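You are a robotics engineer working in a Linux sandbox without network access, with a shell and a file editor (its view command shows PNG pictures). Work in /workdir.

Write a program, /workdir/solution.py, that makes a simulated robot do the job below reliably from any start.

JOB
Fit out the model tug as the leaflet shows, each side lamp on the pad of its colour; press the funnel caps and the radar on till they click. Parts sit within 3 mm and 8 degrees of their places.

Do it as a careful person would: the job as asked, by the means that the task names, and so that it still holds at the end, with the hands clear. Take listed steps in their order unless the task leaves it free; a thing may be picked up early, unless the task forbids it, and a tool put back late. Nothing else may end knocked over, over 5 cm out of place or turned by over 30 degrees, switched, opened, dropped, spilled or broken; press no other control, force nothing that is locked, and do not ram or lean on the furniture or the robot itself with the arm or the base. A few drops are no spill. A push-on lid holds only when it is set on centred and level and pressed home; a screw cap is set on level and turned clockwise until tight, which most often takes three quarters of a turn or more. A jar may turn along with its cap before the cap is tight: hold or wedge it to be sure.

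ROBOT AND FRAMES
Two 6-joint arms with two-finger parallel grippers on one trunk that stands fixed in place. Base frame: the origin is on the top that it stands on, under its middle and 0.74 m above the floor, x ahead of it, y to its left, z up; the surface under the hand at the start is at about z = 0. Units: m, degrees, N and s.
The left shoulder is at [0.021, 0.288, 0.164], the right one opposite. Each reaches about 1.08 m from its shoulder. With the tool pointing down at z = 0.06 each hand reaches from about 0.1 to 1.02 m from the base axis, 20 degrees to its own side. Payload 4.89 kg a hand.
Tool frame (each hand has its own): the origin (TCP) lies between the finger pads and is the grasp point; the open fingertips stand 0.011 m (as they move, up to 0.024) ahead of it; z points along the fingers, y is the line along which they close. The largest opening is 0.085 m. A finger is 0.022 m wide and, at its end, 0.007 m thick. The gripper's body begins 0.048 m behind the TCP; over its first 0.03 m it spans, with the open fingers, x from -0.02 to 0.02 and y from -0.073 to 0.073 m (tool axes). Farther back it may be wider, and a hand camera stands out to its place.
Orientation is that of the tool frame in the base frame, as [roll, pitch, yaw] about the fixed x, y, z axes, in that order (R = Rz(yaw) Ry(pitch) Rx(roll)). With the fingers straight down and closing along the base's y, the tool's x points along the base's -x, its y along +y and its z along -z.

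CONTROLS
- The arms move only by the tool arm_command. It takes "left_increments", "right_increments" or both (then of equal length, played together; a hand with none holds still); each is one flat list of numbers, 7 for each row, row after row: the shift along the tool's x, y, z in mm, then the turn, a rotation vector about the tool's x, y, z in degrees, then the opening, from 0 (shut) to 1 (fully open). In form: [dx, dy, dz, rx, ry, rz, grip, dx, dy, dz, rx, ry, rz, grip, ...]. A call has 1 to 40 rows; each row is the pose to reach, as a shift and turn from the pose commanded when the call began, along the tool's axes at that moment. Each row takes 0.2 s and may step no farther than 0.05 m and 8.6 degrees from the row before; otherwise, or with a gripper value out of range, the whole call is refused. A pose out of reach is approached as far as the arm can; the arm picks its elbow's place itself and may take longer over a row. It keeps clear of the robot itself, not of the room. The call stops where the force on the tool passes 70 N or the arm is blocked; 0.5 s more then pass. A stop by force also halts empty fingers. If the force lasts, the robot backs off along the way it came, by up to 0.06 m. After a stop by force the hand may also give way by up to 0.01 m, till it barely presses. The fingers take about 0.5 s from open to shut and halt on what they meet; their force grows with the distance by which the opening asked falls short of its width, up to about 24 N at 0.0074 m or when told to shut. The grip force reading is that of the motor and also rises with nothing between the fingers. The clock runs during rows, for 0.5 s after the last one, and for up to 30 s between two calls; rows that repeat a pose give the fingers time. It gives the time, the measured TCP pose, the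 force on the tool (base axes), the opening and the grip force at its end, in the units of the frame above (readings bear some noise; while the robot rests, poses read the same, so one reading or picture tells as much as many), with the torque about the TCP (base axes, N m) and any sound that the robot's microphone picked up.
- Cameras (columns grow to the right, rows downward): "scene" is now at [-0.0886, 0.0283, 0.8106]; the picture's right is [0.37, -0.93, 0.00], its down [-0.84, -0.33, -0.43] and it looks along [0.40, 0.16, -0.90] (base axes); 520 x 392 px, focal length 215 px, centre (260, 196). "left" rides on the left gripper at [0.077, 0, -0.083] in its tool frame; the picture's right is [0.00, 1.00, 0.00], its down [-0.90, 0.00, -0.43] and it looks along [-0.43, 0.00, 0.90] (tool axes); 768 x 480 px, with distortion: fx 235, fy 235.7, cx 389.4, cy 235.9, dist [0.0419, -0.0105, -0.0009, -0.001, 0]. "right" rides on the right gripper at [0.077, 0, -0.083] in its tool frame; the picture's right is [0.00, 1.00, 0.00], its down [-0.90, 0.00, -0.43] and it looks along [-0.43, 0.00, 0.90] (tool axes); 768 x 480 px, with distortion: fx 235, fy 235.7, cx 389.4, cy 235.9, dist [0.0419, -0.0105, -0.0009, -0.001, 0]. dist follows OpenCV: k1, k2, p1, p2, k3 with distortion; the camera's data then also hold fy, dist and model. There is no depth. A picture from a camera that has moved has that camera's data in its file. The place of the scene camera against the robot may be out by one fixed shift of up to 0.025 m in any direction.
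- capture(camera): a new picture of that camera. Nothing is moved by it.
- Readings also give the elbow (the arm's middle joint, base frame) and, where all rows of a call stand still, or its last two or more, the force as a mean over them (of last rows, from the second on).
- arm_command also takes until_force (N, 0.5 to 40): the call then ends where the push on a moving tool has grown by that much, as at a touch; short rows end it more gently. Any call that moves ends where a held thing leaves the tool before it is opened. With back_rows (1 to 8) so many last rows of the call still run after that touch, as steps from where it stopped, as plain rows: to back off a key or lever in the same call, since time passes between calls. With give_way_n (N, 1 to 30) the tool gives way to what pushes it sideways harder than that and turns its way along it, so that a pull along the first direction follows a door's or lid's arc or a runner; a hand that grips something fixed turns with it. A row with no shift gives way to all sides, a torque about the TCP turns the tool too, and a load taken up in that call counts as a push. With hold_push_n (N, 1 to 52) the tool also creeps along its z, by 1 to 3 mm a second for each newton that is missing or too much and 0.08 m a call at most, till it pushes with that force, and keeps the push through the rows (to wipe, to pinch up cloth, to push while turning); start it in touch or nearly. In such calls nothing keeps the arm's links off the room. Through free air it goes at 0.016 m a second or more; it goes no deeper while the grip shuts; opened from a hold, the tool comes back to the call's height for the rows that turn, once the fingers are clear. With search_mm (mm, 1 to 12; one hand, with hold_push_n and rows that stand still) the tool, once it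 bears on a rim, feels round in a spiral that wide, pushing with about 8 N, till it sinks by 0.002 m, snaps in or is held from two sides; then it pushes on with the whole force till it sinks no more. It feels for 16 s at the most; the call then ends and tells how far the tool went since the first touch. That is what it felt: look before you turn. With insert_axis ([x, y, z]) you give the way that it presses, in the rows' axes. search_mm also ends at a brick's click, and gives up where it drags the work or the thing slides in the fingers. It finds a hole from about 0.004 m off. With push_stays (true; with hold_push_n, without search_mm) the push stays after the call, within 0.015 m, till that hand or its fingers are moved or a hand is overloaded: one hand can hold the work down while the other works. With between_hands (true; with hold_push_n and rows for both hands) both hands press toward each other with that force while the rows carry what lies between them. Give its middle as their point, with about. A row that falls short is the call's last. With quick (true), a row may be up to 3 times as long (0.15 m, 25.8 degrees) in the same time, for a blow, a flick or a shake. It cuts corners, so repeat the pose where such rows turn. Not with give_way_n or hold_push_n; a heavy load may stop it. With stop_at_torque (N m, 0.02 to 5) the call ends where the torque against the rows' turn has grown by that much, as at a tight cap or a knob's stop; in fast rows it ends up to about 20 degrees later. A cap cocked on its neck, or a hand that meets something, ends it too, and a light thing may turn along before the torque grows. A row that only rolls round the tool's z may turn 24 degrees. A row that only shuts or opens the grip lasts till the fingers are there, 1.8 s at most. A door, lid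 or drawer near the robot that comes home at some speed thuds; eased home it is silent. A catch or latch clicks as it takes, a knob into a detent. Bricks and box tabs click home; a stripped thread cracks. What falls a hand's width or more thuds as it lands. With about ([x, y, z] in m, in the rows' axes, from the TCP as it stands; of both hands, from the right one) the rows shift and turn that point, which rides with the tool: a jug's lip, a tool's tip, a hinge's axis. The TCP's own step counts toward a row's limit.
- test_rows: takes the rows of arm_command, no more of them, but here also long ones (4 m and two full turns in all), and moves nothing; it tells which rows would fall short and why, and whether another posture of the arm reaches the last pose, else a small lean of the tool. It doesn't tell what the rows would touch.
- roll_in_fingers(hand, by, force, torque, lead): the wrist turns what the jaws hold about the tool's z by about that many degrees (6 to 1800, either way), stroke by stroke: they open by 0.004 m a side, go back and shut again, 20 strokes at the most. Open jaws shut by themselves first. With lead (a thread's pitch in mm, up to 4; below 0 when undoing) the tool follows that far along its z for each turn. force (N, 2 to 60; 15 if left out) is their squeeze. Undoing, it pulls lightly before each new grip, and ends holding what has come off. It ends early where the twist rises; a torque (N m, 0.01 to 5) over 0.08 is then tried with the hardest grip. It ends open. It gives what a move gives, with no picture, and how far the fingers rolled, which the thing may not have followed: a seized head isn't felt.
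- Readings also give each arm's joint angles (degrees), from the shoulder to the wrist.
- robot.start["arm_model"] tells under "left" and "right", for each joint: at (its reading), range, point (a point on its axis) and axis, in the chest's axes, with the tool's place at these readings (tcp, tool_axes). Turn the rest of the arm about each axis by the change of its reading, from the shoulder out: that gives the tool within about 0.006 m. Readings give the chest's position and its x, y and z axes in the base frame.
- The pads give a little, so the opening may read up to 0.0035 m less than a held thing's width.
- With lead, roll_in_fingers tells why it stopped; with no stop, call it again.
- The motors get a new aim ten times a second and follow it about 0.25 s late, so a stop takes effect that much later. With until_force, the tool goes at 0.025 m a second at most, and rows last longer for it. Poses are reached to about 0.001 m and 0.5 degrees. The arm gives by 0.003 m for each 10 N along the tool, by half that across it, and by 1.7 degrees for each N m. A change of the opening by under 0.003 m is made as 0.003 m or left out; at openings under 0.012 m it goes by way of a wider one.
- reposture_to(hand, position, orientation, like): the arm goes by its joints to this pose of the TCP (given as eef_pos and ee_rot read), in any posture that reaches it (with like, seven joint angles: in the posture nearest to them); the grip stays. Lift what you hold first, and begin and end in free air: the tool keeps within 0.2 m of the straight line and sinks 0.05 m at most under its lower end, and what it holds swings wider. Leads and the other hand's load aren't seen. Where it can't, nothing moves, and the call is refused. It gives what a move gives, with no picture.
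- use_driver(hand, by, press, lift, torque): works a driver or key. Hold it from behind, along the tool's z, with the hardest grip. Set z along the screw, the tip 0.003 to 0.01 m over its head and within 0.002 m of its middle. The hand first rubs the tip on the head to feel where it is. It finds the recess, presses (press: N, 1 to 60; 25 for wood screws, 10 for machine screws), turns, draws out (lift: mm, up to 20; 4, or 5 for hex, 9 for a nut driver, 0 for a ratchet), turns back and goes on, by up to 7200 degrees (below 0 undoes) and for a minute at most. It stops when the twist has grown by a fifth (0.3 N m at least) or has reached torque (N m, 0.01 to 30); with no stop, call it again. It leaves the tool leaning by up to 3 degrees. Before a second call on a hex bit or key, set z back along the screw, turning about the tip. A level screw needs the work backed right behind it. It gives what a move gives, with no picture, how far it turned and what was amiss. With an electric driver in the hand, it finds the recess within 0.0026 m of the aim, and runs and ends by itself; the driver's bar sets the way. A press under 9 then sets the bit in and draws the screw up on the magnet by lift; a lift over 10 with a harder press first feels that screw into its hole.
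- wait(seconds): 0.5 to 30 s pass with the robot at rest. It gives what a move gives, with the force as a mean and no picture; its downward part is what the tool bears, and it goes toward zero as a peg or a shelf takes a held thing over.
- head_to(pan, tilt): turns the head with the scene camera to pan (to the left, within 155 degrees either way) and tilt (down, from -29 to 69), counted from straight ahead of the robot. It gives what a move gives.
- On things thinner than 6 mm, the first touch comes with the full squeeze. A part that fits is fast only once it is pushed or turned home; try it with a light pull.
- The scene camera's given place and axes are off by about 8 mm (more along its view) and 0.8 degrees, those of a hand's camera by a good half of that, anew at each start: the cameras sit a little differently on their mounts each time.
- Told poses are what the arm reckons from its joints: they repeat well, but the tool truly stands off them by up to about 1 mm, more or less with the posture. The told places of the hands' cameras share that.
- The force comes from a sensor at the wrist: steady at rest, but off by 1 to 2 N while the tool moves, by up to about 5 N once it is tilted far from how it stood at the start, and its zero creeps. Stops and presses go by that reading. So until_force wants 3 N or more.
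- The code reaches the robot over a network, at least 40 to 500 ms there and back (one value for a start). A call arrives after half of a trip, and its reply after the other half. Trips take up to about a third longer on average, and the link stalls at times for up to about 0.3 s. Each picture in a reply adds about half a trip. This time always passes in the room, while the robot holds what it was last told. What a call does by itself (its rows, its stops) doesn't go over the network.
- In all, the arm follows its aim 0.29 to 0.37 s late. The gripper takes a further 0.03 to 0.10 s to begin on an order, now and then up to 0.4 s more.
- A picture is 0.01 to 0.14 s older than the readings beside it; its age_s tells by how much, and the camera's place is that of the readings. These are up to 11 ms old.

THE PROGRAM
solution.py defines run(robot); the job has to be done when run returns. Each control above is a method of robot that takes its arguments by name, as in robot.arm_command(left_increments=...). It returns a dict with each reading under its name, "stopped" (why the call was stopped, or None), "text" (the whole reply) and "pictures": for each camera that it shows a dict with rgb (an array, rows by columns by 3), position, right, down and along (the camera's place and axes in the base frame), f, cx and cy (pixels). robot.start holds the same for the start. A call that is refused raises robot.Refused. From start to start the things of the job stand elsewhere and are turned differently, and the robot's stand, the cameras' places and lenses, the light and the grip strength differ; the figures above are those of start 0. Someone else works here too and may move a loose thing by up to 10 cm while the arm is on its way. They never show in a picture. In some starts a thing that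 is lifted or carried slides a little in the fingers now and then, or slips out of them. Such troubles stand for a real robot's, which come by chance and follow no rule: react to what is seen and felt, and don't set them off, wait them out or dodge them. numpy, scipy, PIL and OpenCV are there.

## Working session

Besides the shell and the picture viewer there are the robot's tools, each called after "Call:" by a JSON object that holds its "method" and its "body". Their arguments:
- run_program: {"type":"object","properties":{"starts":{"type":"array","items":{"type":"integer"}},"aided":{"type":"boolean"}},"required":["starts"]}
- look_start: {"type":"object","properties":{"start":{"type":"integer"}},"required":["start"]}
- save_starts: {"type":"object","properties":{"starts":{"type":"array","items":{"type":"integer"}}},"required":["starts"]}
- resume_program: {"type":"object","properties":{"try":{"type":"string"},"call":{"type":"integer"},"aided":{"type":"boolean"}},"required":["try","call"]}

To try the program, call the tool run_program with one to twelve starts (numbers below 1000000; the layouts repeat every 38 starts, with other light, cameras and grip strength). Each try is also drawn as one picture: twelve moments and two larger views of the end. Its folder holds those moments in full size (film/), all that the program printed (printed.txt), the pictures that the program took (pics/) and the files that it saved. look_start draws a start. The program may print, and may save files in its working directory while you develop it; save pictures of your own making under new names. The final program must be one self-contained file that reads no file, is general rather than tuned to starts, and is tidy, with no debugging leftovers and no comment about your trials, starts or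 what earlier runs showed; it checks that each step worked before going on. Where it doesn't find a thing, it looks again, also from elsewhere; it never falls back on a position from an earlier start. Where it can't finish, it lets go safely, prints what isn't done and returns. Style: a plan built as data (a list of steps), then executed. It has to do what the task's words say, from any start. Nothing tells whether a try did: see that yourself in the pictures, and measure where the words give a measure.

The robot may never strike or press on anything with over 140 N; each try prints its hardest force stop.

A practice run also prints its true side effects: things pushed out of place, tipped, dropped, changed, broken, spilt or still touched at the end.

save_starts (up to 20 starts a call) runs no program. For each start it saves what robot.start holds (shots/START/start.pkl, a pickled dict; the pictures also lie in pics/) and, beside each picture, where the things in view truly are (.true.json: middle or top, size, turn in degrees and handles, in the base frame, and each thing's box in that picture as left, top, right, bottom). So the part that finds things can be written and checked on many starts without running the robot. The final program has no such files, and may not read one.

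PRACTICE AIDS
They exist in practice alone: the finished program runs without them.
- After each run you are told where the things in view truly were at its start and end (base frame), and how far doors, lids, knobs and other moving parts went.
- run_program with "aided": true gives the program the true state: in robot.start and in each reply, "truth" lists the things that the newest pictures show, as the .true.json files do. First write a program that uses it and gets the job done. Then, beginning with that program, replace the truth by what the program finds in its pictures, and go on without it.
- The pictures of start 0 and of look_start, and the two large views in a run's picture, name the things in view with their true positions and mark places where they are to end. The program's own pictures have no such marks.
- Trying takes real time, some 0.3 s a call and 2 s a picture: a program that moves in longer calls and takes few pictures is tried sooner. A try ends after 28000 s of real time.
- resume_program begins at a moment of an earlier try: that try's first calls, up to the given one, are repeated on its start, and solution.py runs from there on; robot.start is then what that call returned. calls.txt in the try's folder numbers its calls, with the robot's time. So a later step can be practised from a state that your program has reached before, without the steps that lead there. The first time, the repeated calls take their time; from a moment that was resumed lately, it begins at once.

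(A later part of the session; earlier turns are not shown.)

```bash
cd /workdir && cat src/h_space.py src/i_moves.py src/j_plan.py
```

```text
# ---------------------------------------------------------------- keeping clear

FAR, FINGER_CORNERS = 0.015, 48
SWINGS, HOUSING = np.arange(JOINT_LOW[0], JOINT_HIGH[0], 2), WRIST_OFFSET * np.array([1, 1.25, 1.5])
# The head's pedestal, plate, post and housing as (from, to, radius).
HEAD = [((0, 0, 0), (0, 0, 0.1), 0.04), ((-0.1, 0, 0.14), (0.05, 0, 0.14), 0.02),
        ((0, 0, 0.15), (-0.06, 0, 0.8), 0.02), ((-0.09, 0, 0.78), (-0.09, 0, 0.85), 0.08)]
# The room that the robot's controller leaves round a hand, as balls (x, y, z, radius) in the tool frame.
HAND_BALLS = np.array([(0, 0, 0.01, 0.04), (0, 0, -0.045, 0.05), (0, 0.06, -0.05, 0.035), (0, -0.06, -0.05, 0.035),
                       (0.08, 0, -0.09, 0.025), (0, 0, -0.11, 0.068), (0, 0, -0.17, 0.068)])


@lru_cache(maxsize=None)
def hand_boxes(opening):
    """Boxes round the half of the hand with y > 0, as centres and half sizes, and the corners of both halves."""
    y, tip = opening / 2 / MM, fingertip_z(opening) / MM
    spans = MM * np.array([
        [(-8.5, 8.5), (y, y + 7.5), (tip - 3, tip)], [(-11, 11), (y, y + 7.5), (tip - 38, tip - 2.5)],
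        [(-7.5, 7.5), (y + 7, y + 13), (tip - 40, tip - 5)], [(-21, 21), (y + 1, y + 15), (-48, tip - 37)],
        [(-15, 15), (y + 1, y + 35), (-48, tip - 43)], [(-15, 15), (y + 1, max(54, y + 35)), (-50, tip - 56)],
        [(-24, 24), (0, max(65, y + 35)), (-96, -46)], [(-64, 0), (0, 20), (-124, -76)],
        [(-42, 42), (0, 42), (-250, -96)], [(36, 108), (0, 18), (-134, -78)]])
    corners = np.vstack([np.array(box(*span)) * (1, side, 1) for span in spans for side in (1, -1)])
    return np.float32(spans.mean(axis=2)), np.float32(np.ptp(spans, axis=2) / 2), corners


def box_gap(points, centres, halves):
    outside = np.maximum(np.abs(points[:, None] - centres) - halves, 0)
    return np.sqrt(np.einsum("ijk,ijk->ij", outside, outside).min(initial=FAR ** 2))


def capsule_gap(balls, capsules):
    a, b, radii = (np.array(column, float) for column in zip(*capsules))
    offsets = balls[:, None, :3] - a
    along = np.clip((offsets * (b - a)).sum(axis=2) / ((b - a) ** 2).sum(axis=1), 0, 1)
    return (np.linalg.norm(offsets - along[..., None] * (b - a), axis=2) - radii - balls[:, 3:]).min()


def arm_capsules(joints):
    return [(a, b, 0.08) for a, b in zip([joints[0] * (1, 1, 0), *joints], joints)]


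def sweep(A, B, side):
    """Tool poses, a row apart, along which the joints turn evenly from A to B; None if an end is out of reach."""
    a, b = joints_for(A, side), joints_for(B, side)
    if a is None or b is None:
        return None
    fine = [forward(a + (b - a) * t, side) for t in np.linspace(0, 1, 9)]
    count = int(8 * max(max(distance(P, Q) / 0.04, twist(P, Q) / 7.5) for P, Q in zip(fine, fine[1:]))) + 1
    return [forward(a + (b - a) * (k + 1) / count, side) for k in range(count)] + [B]


class Space:
    """The room as it is known now, for one arm while the other is parked. The fingers may come close to what lies at a seat's level."""

    def __init__(self, world, side, without=None, level=None):
        self.world, self.side = world, side
        things = [apply(body.pose, body.shape.cloud) for body in world.bodies if body not in (world.leaflet, without)]
        self.points = np.float32(np.vstack([*things, apply(world.leaflet.pose, world.leaflet.shape.edges[:, :3])]))
        self.tree = cKDTree(self.points[::4])
        if level is not None:
            self.points[np.abs(self.points[:, 2] - level) < 0.007, 2] -= 0.007
        self.walls = world.mat.pose[:2, 3] + (0.36, 0.585)
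        joints, tool = arm_frames(PARK_JOINTS)
        self.others = HEAD + arm_capsules(np.r_[joints, [tool[:3, 3]]] * (1, -side, 1))
        # The shoulder's housing swings low over the table: the narrowest gap on the way to each angle of the first joint.
        angles = np.radians(SWINGS)[:, None]
        housing = np.stack(np.broadcast_arrays(BASE_XY[0] - HOUSING * np.sin(angles), side * (BASE_XY[1] - HOUSING * np.cos(angles)), SHOULDER_Z), -1)
        self.swing_gaps = np.minimum.accumulate(cKDTree(self.points[self.points[:, 2] > 0.06]).query(housing)[0].min(axis=1)[::-1])[::-1] - 0.088

    def room_gaps(self, points):
        """How far each point is from the walls and the leaflet."""
        leaflet = self.world.leaflet
        return np.min([-leaflet.shape.solids[1].depth(apply(inverse(leaflet.pose), points)) - 0.002,
                       self.walls[0] - points[:, 0], self.walls[1] - points[:, 1], points[:, 1] + 0.68], axis=0)

    def hand_gap(self, T, opening, held=None, grazing=False):
        """How far, up to FAR, the hand and what it holds are from the things. Grazing fingers may come close to the floor."""
        centres, halves, corners = hand_boxes(round(opening, 3))
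        points = apply(np.float32(inverse(T)), self.points)
        points = points[(points[:, 2] < 0.11) & (np.abs(points[:, 1]) < 0.095) & (np.abs(points[:, 0]) < 0.125)]
        near = points[points[:, 2] < 0.04]
        near[:, 1] = np.abs(near[:, 1])
        gap, corners = box_gap(near, centres, halves), apply(T, corners)
        if held:
            gap = min(gap, box_gap(apply(inverse(held.pose), points), held.shape.centre, np.ptp(held.shape.corners, axis=0) / 2))
            corners = np.r_[corners, apply(T @ held.pose, held.shape.corners)]
        heights = corners[:, 2] - self.world.floor(corners)
        heights[:FINGER_CORNERS] *= 10 if grazing else 1
        return min(gap, self.room_gaps(corners).min(), heights.min())

    def arm_gap(self, T):
        """How far the arm is from the robot itself and from the room at this tool pose; -1 where it can't get there."""
        q = joints_for(T, self.side)
        if q is None:
            return -1
        joints = arm_frames(q)[0] * (1, self.side, 1)
        upper, fore, wrist = (np.c_[np.vstack([np.linspace(joints[k], joints[k + 1], count) for k, count in links]), np.full(size, radius)]
                              for links, size, radius in ((((1, 7), (2, 2)), 9, 0.06), (((3, 7),), 7, 0.055), (((4, 3), (5, 3)), 6, 0.065)))
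        hand, links = np.c_[apply(T, HAND_BALLS[:, :3]), HAND_BALLS[:, 3]], np.r_[upper, fore, wrist, [[*joints[2], 0.086]]]
        room = np.min([self.room_gaps(links[:, :3]), self.tree.query(links[:, :3], distance_upper_bound=0.1)[0], links[:, 2]], axis=0)
        return min(capsule_gap(np.r_[hand, wrist], arm_capsules(joints)[:3]), capsule_gap(np.r_[hand, links], self.others),
                   (room - links[:, 3]).min() - 0.01, np.interp(q[0], SWINGS, self.swing_gaps))

    def cost(self, poses, opening):
        """What it costs to pass these tool poses: more for narrow gaps, infinite where the robot can't."""
        arm = hand = FAR
        for T in poses:
            arm = min(arm, self.arm_gap(T))
            hand = min(hand, self.hand_gap(T, opening, grazing=True)) if arm > -0.008 else 0
            if hand < 0.0012:
                return np.inf
        return max(0, 1 - hand / 0.008) ** 2 * 3 + (1 - arm / FAR) ** 2

    def route(self, start, goal, opening, held):
        """The lowest clear way from one tool pose to another, or None."""
        hand = min(0.012, self.hand_gap(start, opening, held), self.hand_gap(goal, opening, held)) * 0.9
        arm = min(0.005, self.arm_gap(start), self.arm_gap(goal)) - 0.002
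        middle = tool_down((0.38, 0.08 * self.side, 0.3))
        heights = (0, 0.1, 0.13, 0.16, 0.2, 0.25, 0.32)[2 if distance(start, goal) > 0.06 else 0:]

        def raised(T, height):
            choices = (shifted(T, UP * max(0, share * (height - T[2, 3]))) for share in (1, 0.7, 0.4))
            return next((choice for choice in choices if self.arm_gap(choice) >= arm), T)

        for via, height in itertools.product(([], [middle]), heights):
            up, over = raised(start, height), raised(goal, height)
            corners = [start, up, *via, over, goal]
            legs = [sweep(A, B, self.side) for A, B in zip(corners, corners[1:]) if not np.allclose(A, B)]
            if None not in legs:
                path = [start, *itertools.chain(*legs)]
                probes = path[1:] + [between(A, B, 0.5) for A, B in zip(path, path[1:])]
                if all(self.hand_gap(T, opening, held) >= hand for T in probes) and all(self.arm_gap(T) >= arm for T in path[1:]):
                    return path[1:] + [goal]
        return None


# ---------------------------------------------------------------- choosing grasps

@dataclass(frozen=True)
class Grip:
    """Pads that close along the part's y, turned by one of the yaws, on a point, and reach past it by depth; in mm.

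    They stay above the floor, a height in the part's frame."""
    yaws: tuple
    width: float
    point: tuple
    depth: float
    penalty: float = 0
    floor: float = 0


def by_pegs(top, *places):
    return [Grip(ANY, 6, (x, y, top + 5.5), 4, 2 + np.hypot(x, y) / 20, top + 0.5) for x, y in places]


ANY, ACROSS, ALONG = tuple(range(0, 360, 15)), (0, 180), (90, 270)
GRIPS = {
    "bollard": [Grip(ANY, 15.8, (0, 0, 18), 14)],
    "capstan": [Grip(ANY, 22, (0, 0, 22), 16)],
    "work boat": [Grip(ALONG, 24, (0, 0, 9), 7)],
    "winch": [Grip(ACROSS, 42, (0, 0, 7), 5), Grip(ALONG, 28, (0, 0, 7), 5)],
    "deckhouse": [Grip(ACROSS, 58, (x, 0, 16), 12, abs(x) / 25) for x in (0, 25, -25)],
    "funnel": [Grip(ANY, 22, (0, 0, 24), 12)],
    "wheelhouse": [Grip(ACROSS, 46, (-2, 0, 16), 12), Grip(ALONG, 49, (0.5, 0, 16), 12, 0.5)],
    "funnel cap": [Grip(ANY, 22.8, (0, 0, 7), 5.5)],
    "roof": [Grip(ACROSS, 58, (-2, 0, 7), 5.5), Grip(ALONG, 62, (1, 0, 7), 5.5, 0.5)],
    "searchlight": [Grip(ACROSS, 14, (0, 0, 17), 12), Grip(ALONG, 14, (0, 0, 17), 12, 1)],
    "red lamp": [Grip(ANY, 12.8, (0, 0, 11), 7)],
    "green lamp": [Grip(ANY, 12.8, (0, 0, 11), 7)],
    "mast": [Grip(ANY, 17.3, (0, 0, 9), 6), Grip(ANY, 18.2, (0, 0, 53.5), 9, 2)],
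    "radar": [Grip(ACROSS, 37.6, (0, 0, 16.5), 10), Grip(ALONG, 16, (0, 0, 7), 5.5, 0.5)],
}
# Grips that serve only to fetch a part out of a corner.
PEG_GRIPS = {"deckhouse": by_pegs(27.8, (16, 0), (42, 0), (-38, 15), (-38, -15)), "wheelhouse": by_pegs(29.8, (12, 0), (-12, 0)),
             "roof": by_pegs(11.8, (21, 0), (-19, 0), (0, 21), (0, -21))}
LET_GO, TIP_ROOM = 0.007, 0.0011
# Leans of the tool against a part's axis, to fit it and to stand it up.
FITTING, RIGHTING = (0, 12, -12, 25, -25), (-35, -28, -20, 33, 40, 47, 55, 62, 70)


@dataclass(frozen=True)
class Move:
    """How a hand takes a part, by which way it comes and leaves, and where it sets the part down."""
    hand: str
    part: Body
    tool: np.ndarray  # in the part's frame
    width: float
    opening: float = WIDEST
    way: np.ndarray = None
    goal: np.ndarray = None
    final: bool = False


def cheapest(options, *stages):
    """The lowest total cost among (cost, option) pairs and its option. Each stage adds to the cost and fills the option in."""
    heap = sorted((cost, k, 0, option) for k, (cost, option) in enumerate(options) if cost < np.inf)
    while heap:
        cost, k, done, option = heapq.heappop(heap)
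        if done == len(stages):
            return cost + 0.1 * done, option
        extra, option = stages[done](option)
        if extra < np.inf:
            heapq.heappush(heap, (cost + extra - 0.1, k, done + 1, option))
    return np.inf, None


def standoff(part, T):
    """How far from a part at the pose T a hand stops to look, with its fingers clear of it."""
    return max(0.055, np.ptp(apply(T, part.shape.corners)[:, 2]) + 0.02)


def corridor(T, way):
    return [shifted(T, way * share) for share in (0, 0.2, 0.5, 1)]


def at_rest(shape, rotation):
    """The pose in which a shape, so turned, rests on the origin."""
    return pose(-rotation @ shape.centre * (1, 1, 0) - UP * (shape.corners @ rotation[2]).min(), rotation)


def finger_corners(*openings):
    return np.vstack([hand_boxes(round(opening, 3))[2][:FINGER_CORNERS] for opening in openings])


def pinch(points):
    """Where pads, their tips at z = 0, meet these points: middle, width and how askew; None if they would slide off."""
    wide, inner = (points[(np.abs(points[:, 0]) < 0.0105 - margin) & (points[:, 2] < -margin)] for margin in (0, 0.002))
    if len(inner) < 10 or max(wide[:, 1].max() - inner[:, 1].max(), inner[:, 1].min() - wide[:, 1].min()) > 0.0008:
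        return None
    low, high = wide[:, 1].min(), wide[:, 1].max()
    one, other = (wide[np.abs(wide[:, 1] - side) < 0.0005][:, ::2] for side in (low, high))
    return ((low + high) / 2, high - low, cKDTree(one).query(other)[0].min() / (high - low)) if 0.008 < high - low < 0.075 else None


class Planner:
    def __init__(self, world, active, refused):
        self.world, self.active, self.refused = world, active, refused
        self.spaces = {hand: Space(world, side) for hand, side in SIDES.items()}
        self.grounds = [world.ground(aboard) for aboard in (False, True)]

    def posture_cost(self, hand, T):
        """More for a leaning tool, a wound wrist or a stretched arm; infinite out of reach and where a move went wrong before."""
        q = joints_for(T, SIDES[hand])
        if q is None or any(hand == name and distance(T, other) < 0.015 and twist(T, other) < 10 for name, other in self.refused):
            return np.inf
        return ((180 - tilt(T)) / 50) ** 2 + (q[5] / 220) ** 4 + max(0, 1 - q[2] / 70)

    def heights(self, part, points):
        """How far sets of points are above the ground on which the part lies."""
        return (points[..., 2] - self.grounds[bool(part.centre[2] > ABOARD)](points)).min(axis=-1)

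    def grasps(self, part, grips, leans):
        """(cost, tool in the part's frame, width) for these grips, each as deep as the floor allows."""
        level = heading(part.pose[2, :3])
        for grip in grips:
            width, depths, yaws = grip.width * MM, np.arange(grip.depth, 2.9, -0.5), np.add(grip.yaws, level * (part.name in ROUND))
            if tilt(part.pose) > 45:
                yaws = [yaw for yaw in (level, level + 180) if np.abs(wrap(yaws - yaw)).min() < 20]
            for yaw, lean in itertools.product(yaws, leans):
                centred = tool_down(np.array(grip.point) * MM, yaw, lean)
                asides = (0,) if lean == 0 else (0, 4, -4, 7.5, -7.5) if grip.floor else (0, 4, -4)
                for aside in asides if (part.pose @ centred)[2, 2] < -0.3 else ():
                    shifts = np.c_[np.full(len(depths), aside), 0 * depths, depths - fingertip_z(width) / MM] * MM
                    corners = apply(centred, finger_corners(width) + shifts[:, None])
                    free = np.minimum(corners[..., 2].min(axis=1) - grip.floor * MM, self.heights(part, apply(part.pose, corners))) > TIP_ROOM
                    if free.any():
                        cost = grip.penalty + 0.05 * abs(aside) + 4 * (1 / depths[free.argmax()] - 1 / grip.depth)
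                        yield cost, centred @ pose(shifts[free.argmax()]), width

    def pinches(self, part):
        """(cost, tool in the part's frame, width) for any pinch from above that will hold, for a part that none of its grips can take."""
        surface, reach = np.r_[part.shape.skin[:, :3], part.shape.edges[:, :3]], min(0.7 * part.shape.radius, 0.016)
        yaws = np.add(ANY, heading(self.world.mat.pose[:3, 0]))
        for yaw, lean, roll, aside in itertools.product(yaws, (0, 20, -20, 38), (0, 14, -14), np.linspace(-reach, reach, 7)):
            centred = tool_down(part.centre, yaw, lean, roll) @ pose((aside, 0, 0))
            points = apply(inverse(centred) @ part.pose, surface)
            points = points[np.abs(points[:, 0]) < 0.011]
            for depth in np.arange(0.008, points[:, 2].min(initial=0) + 0.003, -0.0012):
                if contact := pinch(points - (0, 0, depth)):
                    middle, width, askew = contact
                    T = centred @ pose((0, middle, depth - fingertip_z(width)))
                    if askew < 0.3 and self.heights(part, apply(T, finger_corners(width, width + 0.01))) > TIP_ROOM:
                        yield 4 * askew + np.hypot(aside, middle) / reach - 100 * depth, inverse(part.pose) @ T, width
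                        break

    def move(self, part, grasps, goals, level=None):
        """The cheapest move with one of the grasps to one of the (cost, pose) goals, or None. Level is that of a seat."""
        foot, settings = apply(part.pose, part.shape.corners)[:, 2].min(), {}
        occupied, vacated = ({hand: Space(self.world, side, *state) for hand, side in SIDES.items()}
                             for state in ((None, foot if foot > 0.03 else None), (part, level)))

        def taking(move):
            T = part.pose @ move.tool
            ways = standoff(part, part.pose) * unit(np.array([UP - T[:3, 1] * T[2, 1], -T[:3, 2]]))
            choices = itertools.product(np.minimum(move.width + np.array([0.018, 0.01]), WIDEST), ways)
            return cheapest([(0.1 * k, replace(move, opening=opening, way=way)) for k, (opening, way) in enumerate(choices)],
                            lambda choice: (occupied[choice.hand].cost(corridor(T, choice.way), choice.opening), choice))

        def setting(move):
            def clearance(T):
                return vacated[move.hand].cost(corridor(T, UP * standoff(part, T @ inverse(move.tool))), move.width + LET_GO), T

            spun = part.name in ROUND and tilt(goals[0][1]) < 45
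            tool = turn("z", -heading(move.tool[:3, 1])) @ move.tool if spun else move.tool
            key = move.hand, move.width, tuple(tool.round(5).ravel())
            if key not in settings:
                settings[key] = cheapest([(cost + self.posture_cost(move.hand, goal @ tool), goal @ tool) for cost, goal in goals], clearance)
            cost, end = settings[key]
            return cost, None if end is None else replace(move, goal=end @ inverse(move.tool), final=level is not None)

        return cheapest([(cost + self.posture_cost(hand, part.pose @ tool) + 0.3 * (hand != self.active), Move(hand, part, tool, width))
                         for cost, tool, width in grasps for hand in SIDES], taking, setting)[1]

    def free_places(self, part):
        """(cost, pose) for some spots on the mat with room all round, the roomiest and nearest, at the turns that fit."""
        spots = apply(self.world.mat.pose, [T[:3, 3] for T in grid(range(-100, 101, 20), range(-340, 341, 20), (MAT_HEIGHT / MM,))])
        space, halves = Space(self.world, 1, part), np.ptp(part.shape.corners, axis=0) * (0.5, 0.5, 2)
        room = np.minimum(cKDTree(space.points[:, :2]).query(spots[:, :2])[0], space.room_gaps(spots) - 0.03) - halves[:2].min()
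        costs = 0.04 / np.maximum(room, 0.001) + 2 * np.linalg.norm(spots - part.centre, axis=1) + 5 * spots[:, 1] ** 2
        chosen = []
        for k in np.argsort(costs):
            if all(np.linalg.norm(spots[k] - other) > 0.05 for _, other in chosen):
                chosen.append((costs[k], spots[k]))
        places = [(cost - chosen[0][0], pose(spot, rot("z", spin))) for cost, spot in chosen[:10] for spin in ANY[::2]]
        gaps = [box_gap(apply(inverse(T), space.points), part.shape.centre, halves) for _, T in places]
        return [(cost + 2 * (1 - gap / FAR), T) for (cost, T), gap in zip(places, gaps)
                if gap > 0.006 and self.world.off_mat(apply(T, part.shape.corners)).max() < 0]

    def onto(self, part, seat):
        """The move of a standing part straight to its seat."""
        spins = ANY if part.name in ROUND else ACROSS if part.name in TWO_WAY else (0,)
        grasps = self.grasps(part, GRIPS[part.name], FITTING) if tilt(part.pose) < 45 else []
        return self.move(part, grasps, [(0, seat @ turn("z", spin)) for spin in spins], seat[2, 3])

    def stand_up(self, part):
        """The move that stands the part upright on a free spot."""
        grips = GRIPS[part.name] + PEG_GRIPS.get(part.name, [])
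        return self.move(part, self.grasps(part, grips, FITTING + RIGHTING), self.free_places(part))

    def unload(self, hand, tool, held):
        """Where a hand can set down what it holds: standing if it is held so, else as it hangs."""
        part, space = replace(held, pose=tool @ held.pose), self.spaces[hand]
        resting = np.eye(4) if tilt(part.pose) < 45 else at_rest(part.shape, part.pose[:3, :3])
        goals = [(cost + self.posture_cost(hand, T @ resting @ inverse(held.pose)), T @ resting) for cost, T in self.free_places(part)]
        return cheapest(goals, lambda goal: (min(9, space.cost(corridor(goal @ inverse(held.pose), 0.05 * UP), WIDEST / 2)), goal))[1]

    def shift(self, part):
        """The move that brings the part to a free spot, standing or lying level, and turned so that a hand can go on from there."""
        axis, standing = part.pose[:3, 2], tilt(part.pose) < 45
        flat = rot("z", 180 - heading(axis)) @ part.pose[:3, :3]
        resting = at_rest(part.shape, np.eye(3) if standing else turn_onto(flat[:, 2], np.array([-1.0, 0, 0])) @ flat)
        next_grasp = tool_down((0, 0, 0.025), 0, 0 if standing else -28)
        goals = [(cost + min(self.posture_cost(hand, place @ next_grasp) + space.cost([place @ next_grasp], 0.04)
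                             for hand, space in self.spaces.items()), place @ resting) for cost, place in self.free_places(part)]
        return self.move(part, self.pinches(part), goals)

    def press(self, part, top):
        """The hand and the tool pose with which shut fingertips touch the top of a fitted part."""
        options = []
        for hand, yaw, lean in itertools.product(SIDES, ANY, FITTING):
            attitude = part.pose[:3, :3] @ tool_down((0, 0, 0), yaw, lean)[:3, :3]
            T = pose(top - attitude @ (0.008 * np.tanh(-10 * part.pose[:3, 2] @ attitude[:, 0]), 0, fingertip_z(0)), attitude)
            options.append((self.posture_cost(hand, T) + abs(lean) / 12 + 0.5 * (hand != self.active), (hand, T)))
        spaces = {hand: Space(self.world, side, part) for hand, side in SIDES.items()}
        return cheapest(options, lambda option: (min(9, spaces[option[0]].cost(corridor(option[1], 0.04 * UP), 0)), option))[1]

    def next_move(self, parts, seat):
        """The next move toward getting one of these like parts onto the seat, or None."""
        parts = sorted(parts, key=lambda part: tilt(part.pose) / 30 - SIDES.get(self.active, 0) * part.centre[1])
        plannings = (lambda part: self.onto(part, seat), self.stand_up, self.shift)
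        return next(filter(None, (planning(part) for planning in plannings for part in parts)), None)


# ---------------------------------------------------------------- the plan

@dataclass(frozen=True)
class Step:
    """A part, the seat of its foot in the hull's frame (mm), whether it has to click, and the colour of its pad."""
    part: str
    seat: tuple
    click: bool = False
    pad: str = None


# In the leaflet's order.
PLAN = [
    Step("bollard", (-148, 22, 66)), Step("bollard", (-148, -22, 66)),
    Step("bollard", (108, 27, 66)), Step("bollard", (108, -27, 66)), Step("capstan", (140, 0, 66)),
    Step("work boat", (-112, 0, 66)), Step("winch", (-66, 0, 66)),
    Step("deckhouse", (22, 0, 66)),
    Step("funnel", (-16, 15, 93.8)), Step("funnel", (-16, -15, 93.8)), Step("wheelhouse", (51, 0, 93.8)),
    Step("funnel cap", (-16, 15, 133.5), click=True), Step("funnel cap", (-16, -15, 133.5), click=True), Step("roof", (51, 0, 123.6)),
    Step("searchlight", (72, 0, 135.4)),
    Step("green lamp", (51, -21, 135.5), pad="green"), Step("red lamp", (51, 21, 135.5), pad="red"),
    Step("mast", (32, 0, 135.4)),
    Step("radar", (32, 0, 190.4), click=True),
]
```

```bash
cd /workdir && cat src/k_hand.py src/g_world.py src/z_dev.py
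```

```text
# ---------------------------------------------------------------- driving a hand

class Trouble(Exception):
    """Something went otherwise than planned."""


class Obstructed(Trouble):
    """The hand can't go, or take hold, where it was meant to."""


class Failure(Trouble):
    """All that was tried for a part has come to nothing."""


class Hand:
    """One arm with its gripper and camera. Tool is its measured pose, aim the one last commanded."""

    def __init__(self, robot, name):
        self.robot, self.name, self.side = robot, name, SIDES[name]
        self.opening, self.held, self.clicked = WIDEST, None, False
        self.note(robot.start)
        self.aim, self.camera = self.tool, Camera(robot.start["pictures"][name], self.tool)

    def note(self, reply):
        position, angles, self.width = (reply[f"{self.name}_{key}"] for key in ("eef_pos", "ee_rot", "grip_width"))
        self.force = np.array(reply[f"{self.name}_contact_force"])  #dev
        self.tool = pose(position, Rotation.from_euler("xyz", angles, degrees=True).as_matrix())
        self.clicked |= any(line.startswith("heard") and ("snap" in line or "click" in line) for line in reply["text"].splitlines())

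    def send(self, poses, **options):
        """One command, with a row for each tool pose. Returns why it was cut short, if it was."""
        rows = [[*D[:3, 3] / MM, *np.degrees(rotvec(D[:3, :3])), self.opening / WIDEST] for D in inverse(self.aim) @ poses]
        try:
            reply = self.robot.arm_command(**{f"{self.name}_increments": np.ravel(rows).tolist()}, **options)
        except self.robot.Refused as refusal:
            raise Obstructed(f"a move was refused: {refusal}") from None
        self.note(reply)
        cut = reply["stopped"] or ("the arm fell short" if "out of reach" in reply["text"] else "")
        self.aim = self.tool if cut or "hold_push_n" in options else rigid(poses[-1])
        if "left the tool" in cut:
            raise Trouble("the part slipped out of the fingers")
        return cut

    def play(self, path):
        """Moves through tool poses in free air. If it is stopped, it goes a little way back."""
        way = [self.aim, *path]
        for first in range(0, len(path), 20):
            if cut := self.send(path[first:first + 20]):
                reached = int(np.argmin([distance(T, self.tool) + twist(T, self.tool) / 300 for T in way[:first + 21]]))
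                for T in way[max(0, reached - 3):reached + 1][::-1]:
                    self.send(self.rows_to(T))
                raise Obstructed(cut)
        if distance(self.tool, path[-1]) > 0.0025 or twist(self.tool, path[-1]) > 1.5:
            self.aim = self.tool
            self.send(self.rows_to(path[-1]) + path[-1:])

    def rows_to(self, goal, step=0.03):
        count = min(int(max(distance(self.aim, goal) / step, twist(self.aim, goal) / 6)) + 1, 39)
        return [between(self.aim, goal, (k + 1) / count) for k in range(count)]

    def line(self, goal, step=0.03):
        self.play(self.rows_to(goal, step) + [goal])

    def feel(self, goal, force, step=MM):
        """Moves straight toward a tool pose till the push has grown by this force. Returns whether it did."""
        cut = self.send(self.rows_to(goal, step), until_force=force)
        if cut and "as was asked" not in cut:
            raise Obstructed(cut)
        return bool(cut)

    def set_opening(self, opening):
        self.opening = min(opening, WIDEST)
        self.send([self.aim] * 2)

    def look(self):
        picture = self.robot.capture(camera=self.name)["pictures"][self.name]
        riders = [Body("hand", hand_shape(round(self.width, 3)), np.eye(4), rides=True), *filter(None, [self.held])]
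        return View(self.camera.straighten(picture["rgb"]), self.camera, self.tool, riders)


# ---------------------------------------------------------------- what is where

KIT = {"deckhouse": 1, "roof": 1, "wheelhouse": 1, "work boat": 1, "funnel": 2, "capstan": 1, "radar": 1, "winch": 1,
       "mast": 1, "funnel cap": 2, "red lamp": 1, "green lamp": 1, "searchlight": 1, "bollard": 4}
ROUND = {"funnel", "capstan", "mast", "funnel cap", "red lamp", "green lamp", "bollard"}
TWO_WAY = {"work boat", "winch", "radar"}
ABOARD = 0.06  # a thing whose middle is higher than this lies on the tug


def middle_frame(body):
    return pose(body.centre, rot("z", heading(body.pose[:3, 0])))


class World:
    def __init__(self):
        self.mat = self.leaflet = self.hull = None
        self.loose, self.fitted = [], []

    @property
    def bodies(self):
        return [body for body in (self.leaflet, self.hull, *self.fitted, *self.loose) if body]

    def off_mat(self, points):
        """How far the points lie outside the mat's edge; below 0 inside."""
        offset = np.abs((points[..., :2] - self.mat.pose[:2, 3]) @ self.mat.pose[:2, :2]) - self.mat.shape.corners.max(axis=0)[:2]
        return np.maximum(offset[..., 0], offset[..., 1])

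    def floor(self, points):
        return MAT_HEIGHT * (self.off_mat(points) < 0) if self.mat else 0 * points[..., 0]

    def ground(self, aboard):
        """The floor's height as a function; aboard, that of the tug's upper faces, pegs aside, where they are higher."""
        if not aboard:
            return self.floor
        points = np.vstack([apply(body.pose, body.shape.skin[body.shape.skin[:, 6] != PAINT_INDEX["peg"], :3]) for body in (self.hull, *self.fitted)])
        corner, heights = self.hull.centre[:2] - 0.2, np.zeros((200, 200))

        def cells(points):
            return tuple(np.moveaxis(np.clip((points[..., :2] - corner) / 0.002, 0, 199).astype(int), -1, 0))

        np.maximum.at(heights, cells(points), points[:, 2])
        heights = ndimage.grey_closing(heights, 5)
        return lambda points: np.maximum(self.floor(points), heights[cells(points)])

    def best_views(self, centre, views, count, ignore=None):
        """Of the views that see this place, near ones from differing directions."""
        others, offers, chosen = [body for body in self.bodies if body is not ignore], [], []
        for view in views:
            point = apply(inverse(view.pose), centre + np.array([[0, 0, 0.006], [0, 0, 0.015]]))
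            if point[0, 2] > 0.04 and view.camera.frames(view.camera.project(point), 8).all() and not view.hidden(point, others).any():
                offers.append((view, unit(view.pose[:3, 3] - centre), np.linalg.norm(point[0])))
        while offers and len(chosen) < count:
            offers.sort(key=lambda offer: offer[2] * (1 + sum(np.exp(-angle_between(offer[1], taken[1]) / 20) for taken in chosen)))
            chosen.append(offers.pop(0))
        return [view for view, _, reach in chosen if reach < 2.2 * chosen[0][2]]

    def hinges(self, spot, radius):
        """The axes about which a thing at this spot may be tipped: any on the tug, one at the mat's edge, else none."""
        if spot[2] > ABOARD:
            return np.array([rot("z", yaw)[0] for yaw in range(0, 360, 15)])
        steps = 0.008 * np.eye(3)
        outward = unit(self.off_mat(spot + steps) - self.off_mat(spot - steps))
        return np.cross(UP, outward)[None] * (abs(self.off_mat(spot)) < radius + 0.006)

    def peg_share(self, body, views):
        """How well the body's pegs show; they tell one end of it from the other."""
        pegs, others = replace(body, shape=body.shape.pegs), [other for other in self.bodies if other is not body]
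        return fit([Unknown([], body.pose, (1,) * 6)], [(view, pegs) for view in views], others, (1.5,))

    def recognise(self, name, spot, views):
        """The part of this kind that best explains the pictures of a spot, or None."""
        shape = SHAPES[name]
        views = self.best_views(spot, views, 4)
        if not views:
            return None
        windows = [(view, view.window(spot, 1.4 * shape.radius + 0.006, self.bodies)) for view in views]
        hinges = self.hinges(spot, shape.radius)
        found = search(shape, spot, 0.25 * shape.radius, windows, self.ground(spot[2] > ABOARD), shape.rests, hinges)
        if found[0][0] < 0.2:
            return None

        def refined(T):
            body, tipping = Body(name, shape, T), 8 if hinges.any() else 2
            unknown = Unknown([body], middle_frame(body), (2, 2, 1.5, tipping, tipping, 8))
            edges = fit([unknown], [(view, body) for view in views], self.bodies, (3, 2, 1.5))
            body.mark = edges + agreement(shape, body.pose[None, :3, :3], body.pose[None, :3, 3], windows)[0] - 0.25 * (tilt(T) > 135)
            return body

        poses = []
        for score, T in found:
            if score > found[0][0] - 0.2 and all(self.differs(name, T, other) for other in poses):
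                poses.append(T)
        options = sorted(map(refined, poses), key=lambda body: -body.mark)
        firsts = [body for upright in (True, False) for body in [body for body in options if (tilt(body.pose) < 45) == upright][:1]]
        options = firsts + [refined(T) for body in firsts for T in self.lookalikes(name, body.pose)]
        return max(options, key=lambda body: body.mark + self.peg_share(body, views))

    @staticmethod
    def lookalikes(name, T):
        """The poses that fill nearly the same space."""
        shape = SHAPES[name]
        turns = [] if name in ROUND | TWO_WAY else [turn("z", angle) for angle in ((180,) if name == "deckhouse" else (90, 180, 270))]
        if 60 < tilt(T) < 120 and name not in TWO_WAY:
            flip = pose(rotation=T[:3, :3].T @ rot("z", 180) @ T[:3, :3])
            turns += [flip] + [flip @ other for other in turns]
        return [T @ pose(shape.centre) @ other @ pose(-shape.centre) for other in turns]

    @staticmethod
    def differs(name, A, B):
        centre, spin = SHAPES[name].centre, angle_between(A[:3, 0], B[:3, 0])
        spin = 0 if name in ROUND else min(spin, 180 - spin) if name in TWO_WAY else spin
        return spin > 20 or angle_between(A[:3, 2], B[:3, 2]) > 15 or np.linalg.norm(apply(A, centre) - apply(B, centre)) > 0.005

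    def taken(self, spot):
        """Whether a known body or the robot stands at this spot."""
        near = [body for body in self.bodies if np.linalg.norm(body.centre - spot) < body.shape.radius + 0.01]
        return (np.hypot(spot[0] - BASE_XY[0], abs(spot[1]) - BASE_XY[1]) < 0.075 or np.hypot(*spot[:2]) < 0.06 or
                any(solid.depth(apply(inverse(body.pose), spot[None]))[0] > -0.004 for body in near for solid in body.shape.solids))

    def missing(self):
        names = [body.name for body in self.loose + self.fitted]
        return [name for name, count in KIT.items() for _ in range(count - names.count(name))]

    def find_parts(self, views, names=KIT, lowest=0.45, aboard=True):
        """Adds the missing parts that the views show; sure matches go first, so each spot gets the kind that suits it."""
        votes, offers = Votes(views, self.ground(aboard), [self.leaflet, self.hull, *self.fitted]), []
        spots = {name: votes.spots(SHAPES[name]) for name in names if name in self.missing()}
        for least, tries in ((1.05, 1), (0.85, 4), (0.7, 8), (lowest, 8)):
            for name in (name for name in spots if name in self.missing()):
                free, count = [spot for spot in spots[name] if not self.taken(spot)], tries * self.missing().count(name)
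                offers += filter(None, (self.recognise(name, spot, views) for spot in free[:count]))
                spots[name] = free[count:]
            for body in sorted(offers, key=lambda body: -body.mark):
                if body.mark > max(least, lowest) and body.name in self.missing() and not self.taken(body.centre):
                    body.sure = body.mark > 0.7 and body.name in ROUND and self.level_height(body) is not None
                    self.loose.append(body)

    def find_large(self, name, spot, spread, views, yaws, slack):
        """The share of the edges of the mat, the leaflet or the hull that the views show, and that thing."""
        shape = SHAPES[name]
        windows = [(view, view.window(np.array(spot), 1, [])) for view in views]
        body = Body(name, shape, search(shape, np.array(spot), spread, windows, self.floor, UP[None], yaws=yaws)[0][1])
        unknown, sightings = Unknown([body], middle_frame(body), slack), [(view, body) for view in views]
        length = "xs" if name == "hull" else "ys"
        flips = [np.eye(4), turn("z", 180)] if name == "hull" else [np.eye(4)]
        fit_from([T @ flip for T in grid(**{length: range(-40, 41, 20)}) for flip in flips], unknown, sightings, [], (12, 7, 4))
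        return fit_from(grid(**{length: range(-15, 16, 5)}), unknown, sightings, [], (6, 4, 3)), body

    def find_room(self, views):
        """Finds the mat, the leaflet behind it and the hull. Returns whether all three show well."""
        self.mat = None
        mat, self.mat = self.find_large("mat", (0.32, 0, 0), 0.06, views, (-15, 15), (10, 10, 0.02, 0.002, 0.002, 3))
        leaflet, self.leaflet = self.find_large("leaflet", apply(self.mat.pose, (0.27, 0, 0)), 0.03, views, (-15, 15), (10, 10, 0.1, 0.02, 0.3, 3))
        hull, self.hull = self.find_large("hull", self.mat.centre - (0.05, 0, 0), 0.08, views, (-180, 180), (10, 10, 2, 2, 2, 5))
        dev.log('room', mat, leaflet, hull)  #dev
        self.hull.mark = 0.8 * hull
        return min(mat, leaflet, hull) > 0.07

    def find_hull(self, views):
        """Finds the hull anew, with what is on it, near where it was. Returns whether it shows well there."""
        yaw, bodies = heading(self.hull.pose[:3, 0]), [self.hull, *self.fitted]
        share, found = self.find_large("hull", self.hull.centre, 0.05, views, (yaw - 60, yaw + 60), (10, 10, 2, 2, 2, 5))
        dev.log("FIND HULL", share, dev.change(self.hull.pose, found.pose))  #dev
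        if share > 0.5 * self.hull.mark:
            Unknown(bodies, self.hull.pose, (1,) * 6).move_to(found.pose)
        return self.track_hull(views, self.hull.centre)

    def level_height(self, body):
        """The height of the floor if the body can only stand level on it, else None."""
        if tilt(body.pose) > 12 or body.pose[2, 3] > MAT_HEIGHT + 0.004:
            return None
        if self.off_mat(apply(body.pose, body.shape.corners[body.shape.corners[:, 2] < MM])).max() < 0.001:
            return MAT_HEIGHT
        return 0.0 if self.off_mat(apply(body.pose, body.shape.cloud)).min() > 0.001 and body.pose[2, 3] < 0.004 else None

    def unknown(self, body, slack):
        """The moves open to a body; one that stands level is first set level on its floor."""
        unknown, height = Unknown([body], middle_frame(body), slack), self.level_height(body)
        if height is not None:
            unknown = Unknown([body], body.pose, (*slack[:2], 0.02, 0.02, 0.02, slack[5]))
            unknown.start = pose((*body.pose[:2, 3], height), turn_onto(body.pose[:3, 2], UP) @ body.pose[:3, :3])
            unknown.move_to(unknown.start)
        return unknown

    def calibrate(self, views, pads):
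        """Fits the cameras' mounts and the things' poses to each other; pads are sightings of each hand's own pads."""
        cameras = [Unknown([view.camera], view.camera.pose, (3, 3, 3, 0.6, 0.6, 0.6)) for view, _ in pads]
        things = [self.unknown(body, (2, 2, 2, 3, 3, 3)) for body in (self.hull, *self.loose)]
        things.append(Unknown([self.mat], self.mat.pose, (3, 3, 0.02, 0.002, 0.002, 1)))
        sightings = [(view, body) for body in self.loose for view in self.best_views(body.centre, views, 6, body)]
        sightings += [(view, body) for body in (self.mat, self.hull) for view in views]
        fit(cameras + things, sightings + pads, self.bodies, (2, 1.5) if self.loose else (6, 4, 2.5, 1.5),
            lambda body, points: 8 if body.rides else 0.3 if body is self.mat else 1)

    def mark(self, body, views):
        """Up to 2: how well the body's edges and colours agree with the views."""
        edges = fit([Unknown([], body.pose, (1,) * 6)], [(view, body) for view in views], self.bodies, (1.5,))
        others = [other for other in self.bodies if other is not body]
        windows = [(view, view.window(body.centre, 1.3 * body.shape.radius, others)) for view in views]
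        return edges + agreement(body.shape, body.pose[None, :3, :3], body.pose[None, :3, 3], windows)[0]

    def confirm(self, part, view):
        """Refits a loose part to a new view. Returns whether it is still about where it was."""
        before, views = part.pose, [view] + part.views * (self.level_height(part) is None)
        fit_from(grid((0, -2, 2), (0, -2, 2)), self.unknown(part, (2, 2, 1, 3, 3, 5)), [(v, part) for v in views], self.bodies, (4, 2.5, 1.5))
        mark = self.mark(part, [view])
        dev.log("confirm", mark, part.mark, dev.change(before, part.pose))  #dev
        dev.keep("confirm", view, [part], before)  #dev
        return mark > 0.35 * part.mark

    def settle_held(self, held, view):
        """Refits a part on which the fingers have just closed; it still rests where it lay."""
        unknown = Unknown([held], pose(held.centre), (0.7, 0.3, 0.3, 1, 1.5, 1))
        share = fit([unknown], [(view, held)], [], (3, 2, 1.5))
        dev.log("settled", share, unknown.moved[:3] * 1000, np.degrees(unknown.moved[3:]))  #dev
        dev.keep("held", view, [held])  #dev

    def track_held(self, held, view):
        """Follows a part in the fingers: either it has stayed as it was, or it has slid down."""
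        before, sightings = held.pose, [(view, held)]
        stayed = fit([Unknown([held], pose(held.centre), (0.15, 0.15, 0.15, 0.4, 0.6, 0.4))], sightings, [], (2, 1.5))
        slid = replace(held, pose=before)
        down = turn_onto(UP, unit(-view.tool[2, :3] * (1, 0, 1)))
        slides = [pose(UP * drop * MM, rot("y", pitch)) for drop in range(2, 13, 2) for pitch in (0, -8, 8)]
        sole = View(view.image, view.camera, view.tool, [body for body in view.riders if body is not held])
        share = fit_from(slides, Unknown([slid], pose(slid.centre, down), (0.4, 0.3, 1.5, 1, 3, 1)), [(sole, slid)], [], (3, 2, 1.5))
        if share > 1.4 * stayed + 0.02:
            held.pose = slid.pose
        dev.log("SLID" if held.pose is slid.pose else "held", stayed, share, (slid.centre - apply(before, held.shape.centre)) * 1000, np.degrees(rotvec(slid.pose[:3, :3] @ before[:3, :3].T)))  #dev
        dev.keep("held", view, [held], before)  #dev

    def track_hull(self, views, focus):
        """Refits the hull with what is on it; edges near the focus count most. Returns whether it is still about where it was."""
        hull, bodies = self.hull, [self.hull, *self.fitted]
        sightings, before = [(view, body) for view in views for body in bodies], self.hull.pose

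        def refit():
            return fit([Unknown(bodies, pose(focus, hull.pose[:3, :3]), (2, 2, 1, 0.5, 0.5, 1.5))], sightings, self.bodies, (4, 2.5, 1.5),
                       lambda body, points: 0.2 + 1 / (1 + np.sum((apply(body.pose, points) - focus) ** 2, axis=1) / 0.04 ** 2))

        share = refit()
        if share < 0.7 * hull.mark:
            offsets = [T @ turn("x", roll) for T in grid((0, -6, 6), (0, -5, 5)) for roll in (0, -4, 4)]
            fit_from(offsets, Unknown(bodies, hull.pose, (4, 4, 2, 3, 1.5, 3)), sightings, self.bodies, (6, 4, 2.5))
            dev.log("HULL refit", share)  #dev
            share = refit()
        dev.log("hull", share, dev.change(before, hull.pose))  #dev
        dev.keep("hull", views[0], bodies)  #dev
        if share < 0.45 * hull.mark:
            Unknown(bodies, hull.pose, (1,) * 6).move_to(before)
            return False
        hull.mark += 0.2 * (share - hull.mark)
        return True

    @staticmethod
    def at(part, seat):
        """Whether the part's pose is that of the seat, as near as the job asks."""
        spin = angle_between(part.pose[:3, 0], seat[:3, 0])
        spin = 0 if part.name in ROUND else min(spin, 180 - spin) if part.name in TWO_WAY else spin
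        return distance(seat, part.pose) < 0.0025 and max(spin, angle_between(part.pose[:3, 2], seat[:3, 2])) < 5

    @staticmethod
    def bears(part, other):
        """Whether the other part stands on this one."""
        foot = apply(inverse(part.pose), other.pose[:3, 3] - 0.002 * UP)
        return any(solid.depth(foot[None])[0] > 0 for solid in part.shape.solids)

    def sits(self, part, views):
        """Whether the views show a fitted part at its place, and the right way round."""
        seat, options = part.pose, []
        for T in (seat, *self.lookalikes(part.name, seat)):
            part.pose = T
            fit([Unknown([part], pose(part.centre, T[:3, :3]), (1, 1, 1, 1.5, 1.5, 6))], [(view, part) for view in views], self.bodies)
            mark = self.mark(part, views)
            options.append((mark + self.peg_share(part, views) + 0.15 * (T is seat), mark, part.pose))
        _, mark, part.pose = max(options, key=lambda option: option[0])
        dev.log("sits", part.name, mark, part.mark, dev.change(seat, part.pose), np.array([100 * o[0] for o in options[:4] if len(options) > 1]))  #dev
        dev.keep("sits", views[0], [part], seat)  #dev
        good, part.pose = mark > 0.35 * part.mark and self.at(part, seat), seat
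        part.views = views if part.name == "roof" else []
        return good

    def place_of(self, step):
        """A step's place in the hull's frame; a lamp goes on the side where the roof shows the pad of its colour."""
        place = pose(np.array(step.seat) * MM)
        if step.pad is None:
            return place
        roof = next(body for body in self.fitted if body.name == "roof")
        ring = np.array([(np.cos(a), np.sin(a), 0) for a in np.radians(ANY)]) * 0.0055 + 0.0004 * UP

        def likeness(place):
            total = 0
            for view in roof.views:
                points = apply(view.seen(self.hull) @ place, ring)
                u, v = np.rint(view.camera.project(points[~view.hidden(points, [roof])])).astype(int).T
                red, green, _ = np.log(view.image[v, u] / 16 + 20).T
                total += np.mean(green - red if step.pad == "green" else red - green) if len(u) else 0
            return total

        dev.log("pads", step.pad, likeness(place), likeness(mirrored(place, -1)))  #dev
        return max(place, mirrored(place, -1), key=likeness)


class Dev:
    """Recorder for practice runs."""
    def __init__(self): self.calls=[]; self.kept=[]; self.quiet=False; self.clock=0; self.truth=None; self.lines=None; self.states={}; self.replay=None; self.n=0
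    def wrap(self, robot):
        import time
        dev=self; self.lines=open('log.txt' if not self.replay else '/workdir/tmp/replay.txt','w',buffering=1); self.time=time
        class R:
            start=robot.start; Refused=robot.Refused
            def __getattr__(s,name):
                def call(**kw):
                    dev.n+=1
                    try: r=getattr(robot,name)(**kw)
                    except robot.Refused as e:
                        dev.calls.append((name,kw,str(e))); raise
                    dev.clock=r.get('clock',dev.clock); dev.truth=r.get('truth') or dev.truth
                    dev.calls.append((name,kw,dev.light(r)))
                    if r.get('stopped') and 'asked' not in r['stopped'] or 'heard' in r['text'] or 'out of reach' in r['text'] or 'leant' in r['text']: dev.log('REPLY',r['stopped'],[l for l in r['text'].split('\n') if not l.startswith(('left_','right_','chest','head ','clock','left joints','right joints'))])
                    return r
                return call
        self.truth=robot.start.get('truth'); self.calls.append(('start',{},self.light(robot.start)))
        return R()
    def light(self,r):
        r=dict(r)
        if r.get('pictures'): r['pictures']={k:{a:b for a,b in p.items() if a!='rgb'} for k,p in r['pictures'].items()}
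        return r
    def log(self,*a):
        def f(v):
            if isinstance(v,(float,np.floating)): return f'{v:.2f}'
            if isinstance(v,np.ndarray): return '['+' '.join(f'{x:.1f}' for x in v.ravel())+']'
            return str(v)
        if self.lines: self.lines.write(f'{self.n} {self.clock:.0f}s '+' '.join(map(f,a))+'\n')
    def change(self,A,B):
        D=inverse(A)@B; return np.r_[D[:3,3]*1000,np.degrees(rotvec(D[:3,:3]))]
    def describe(self,m):
        T=m.part.pose@m.tool; G=m.goal@m.tool
        return f"{'final' if m.final else 'aside'} {m.hand} at {(m.part.centre*1000).round()} w{m.width*1000:.0f} tilt{tilt(m.part.pose):.0f} lean{180-tilt(T):.0f}>{180-tilt(G):.0f} sure={m.part.sure}"
    def keep(self,tag,view,bodies,before=None):
        self.kept.append((self.n,tag,view.tool,view.camera.pose,[(b.name,b.pose,b.rides) for b in bodies],before))
    def surveyed(self,job):
        w=job.world; self.log('survey',self.time.process_time(),'missing',w.missing(),'hull',w.hull.centre*1000,heading(w.hull.pose[:3,0]),tilt(w.hull.pose),' '.join(f'{b.name}:{b.mark:.2f}' for b in w.loose if b.mark<.8))
    def text(self): return [l for l in self.calls[-1][2]['text'].split('\n') if not l.startswith(('left_','right_','chest','head ','clock','left joints','right joints'))]
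    def seated(self,job,place,offset): pass
    def checkpoint(self,job,number):
        import pickle,resource
        w=job.world; self.log('STEP',number,PLAN[number].part if number<len(PLAN) else '','cpu',self.time.process_time(),'MB',resource.getrusage(0).ru_maxrss//1024)
        self.states[number]=dict(n=self.n,mat=w.mat.pose,leaflet=w.leaflet.pose,hull=w.hull.pose,marks=[b.mark for b in w.loose],loose=[(b.name,b.pose,b.sure) for b in w.loose],fitted=[(b.name,b.pose) for b in w.fitted],
            cams={n:h.camera.pose for n,h in job.hands.items()},hand=job.hand and job.hand.name,opening={n:h.opening for n,h in job.hands.items()})
        pickle.dump((self.calls,self.kept,self.states),open('record.pkl','wb'))
    def finish(self,job): self.checkpoint(job,99)


dev=Dev()
```

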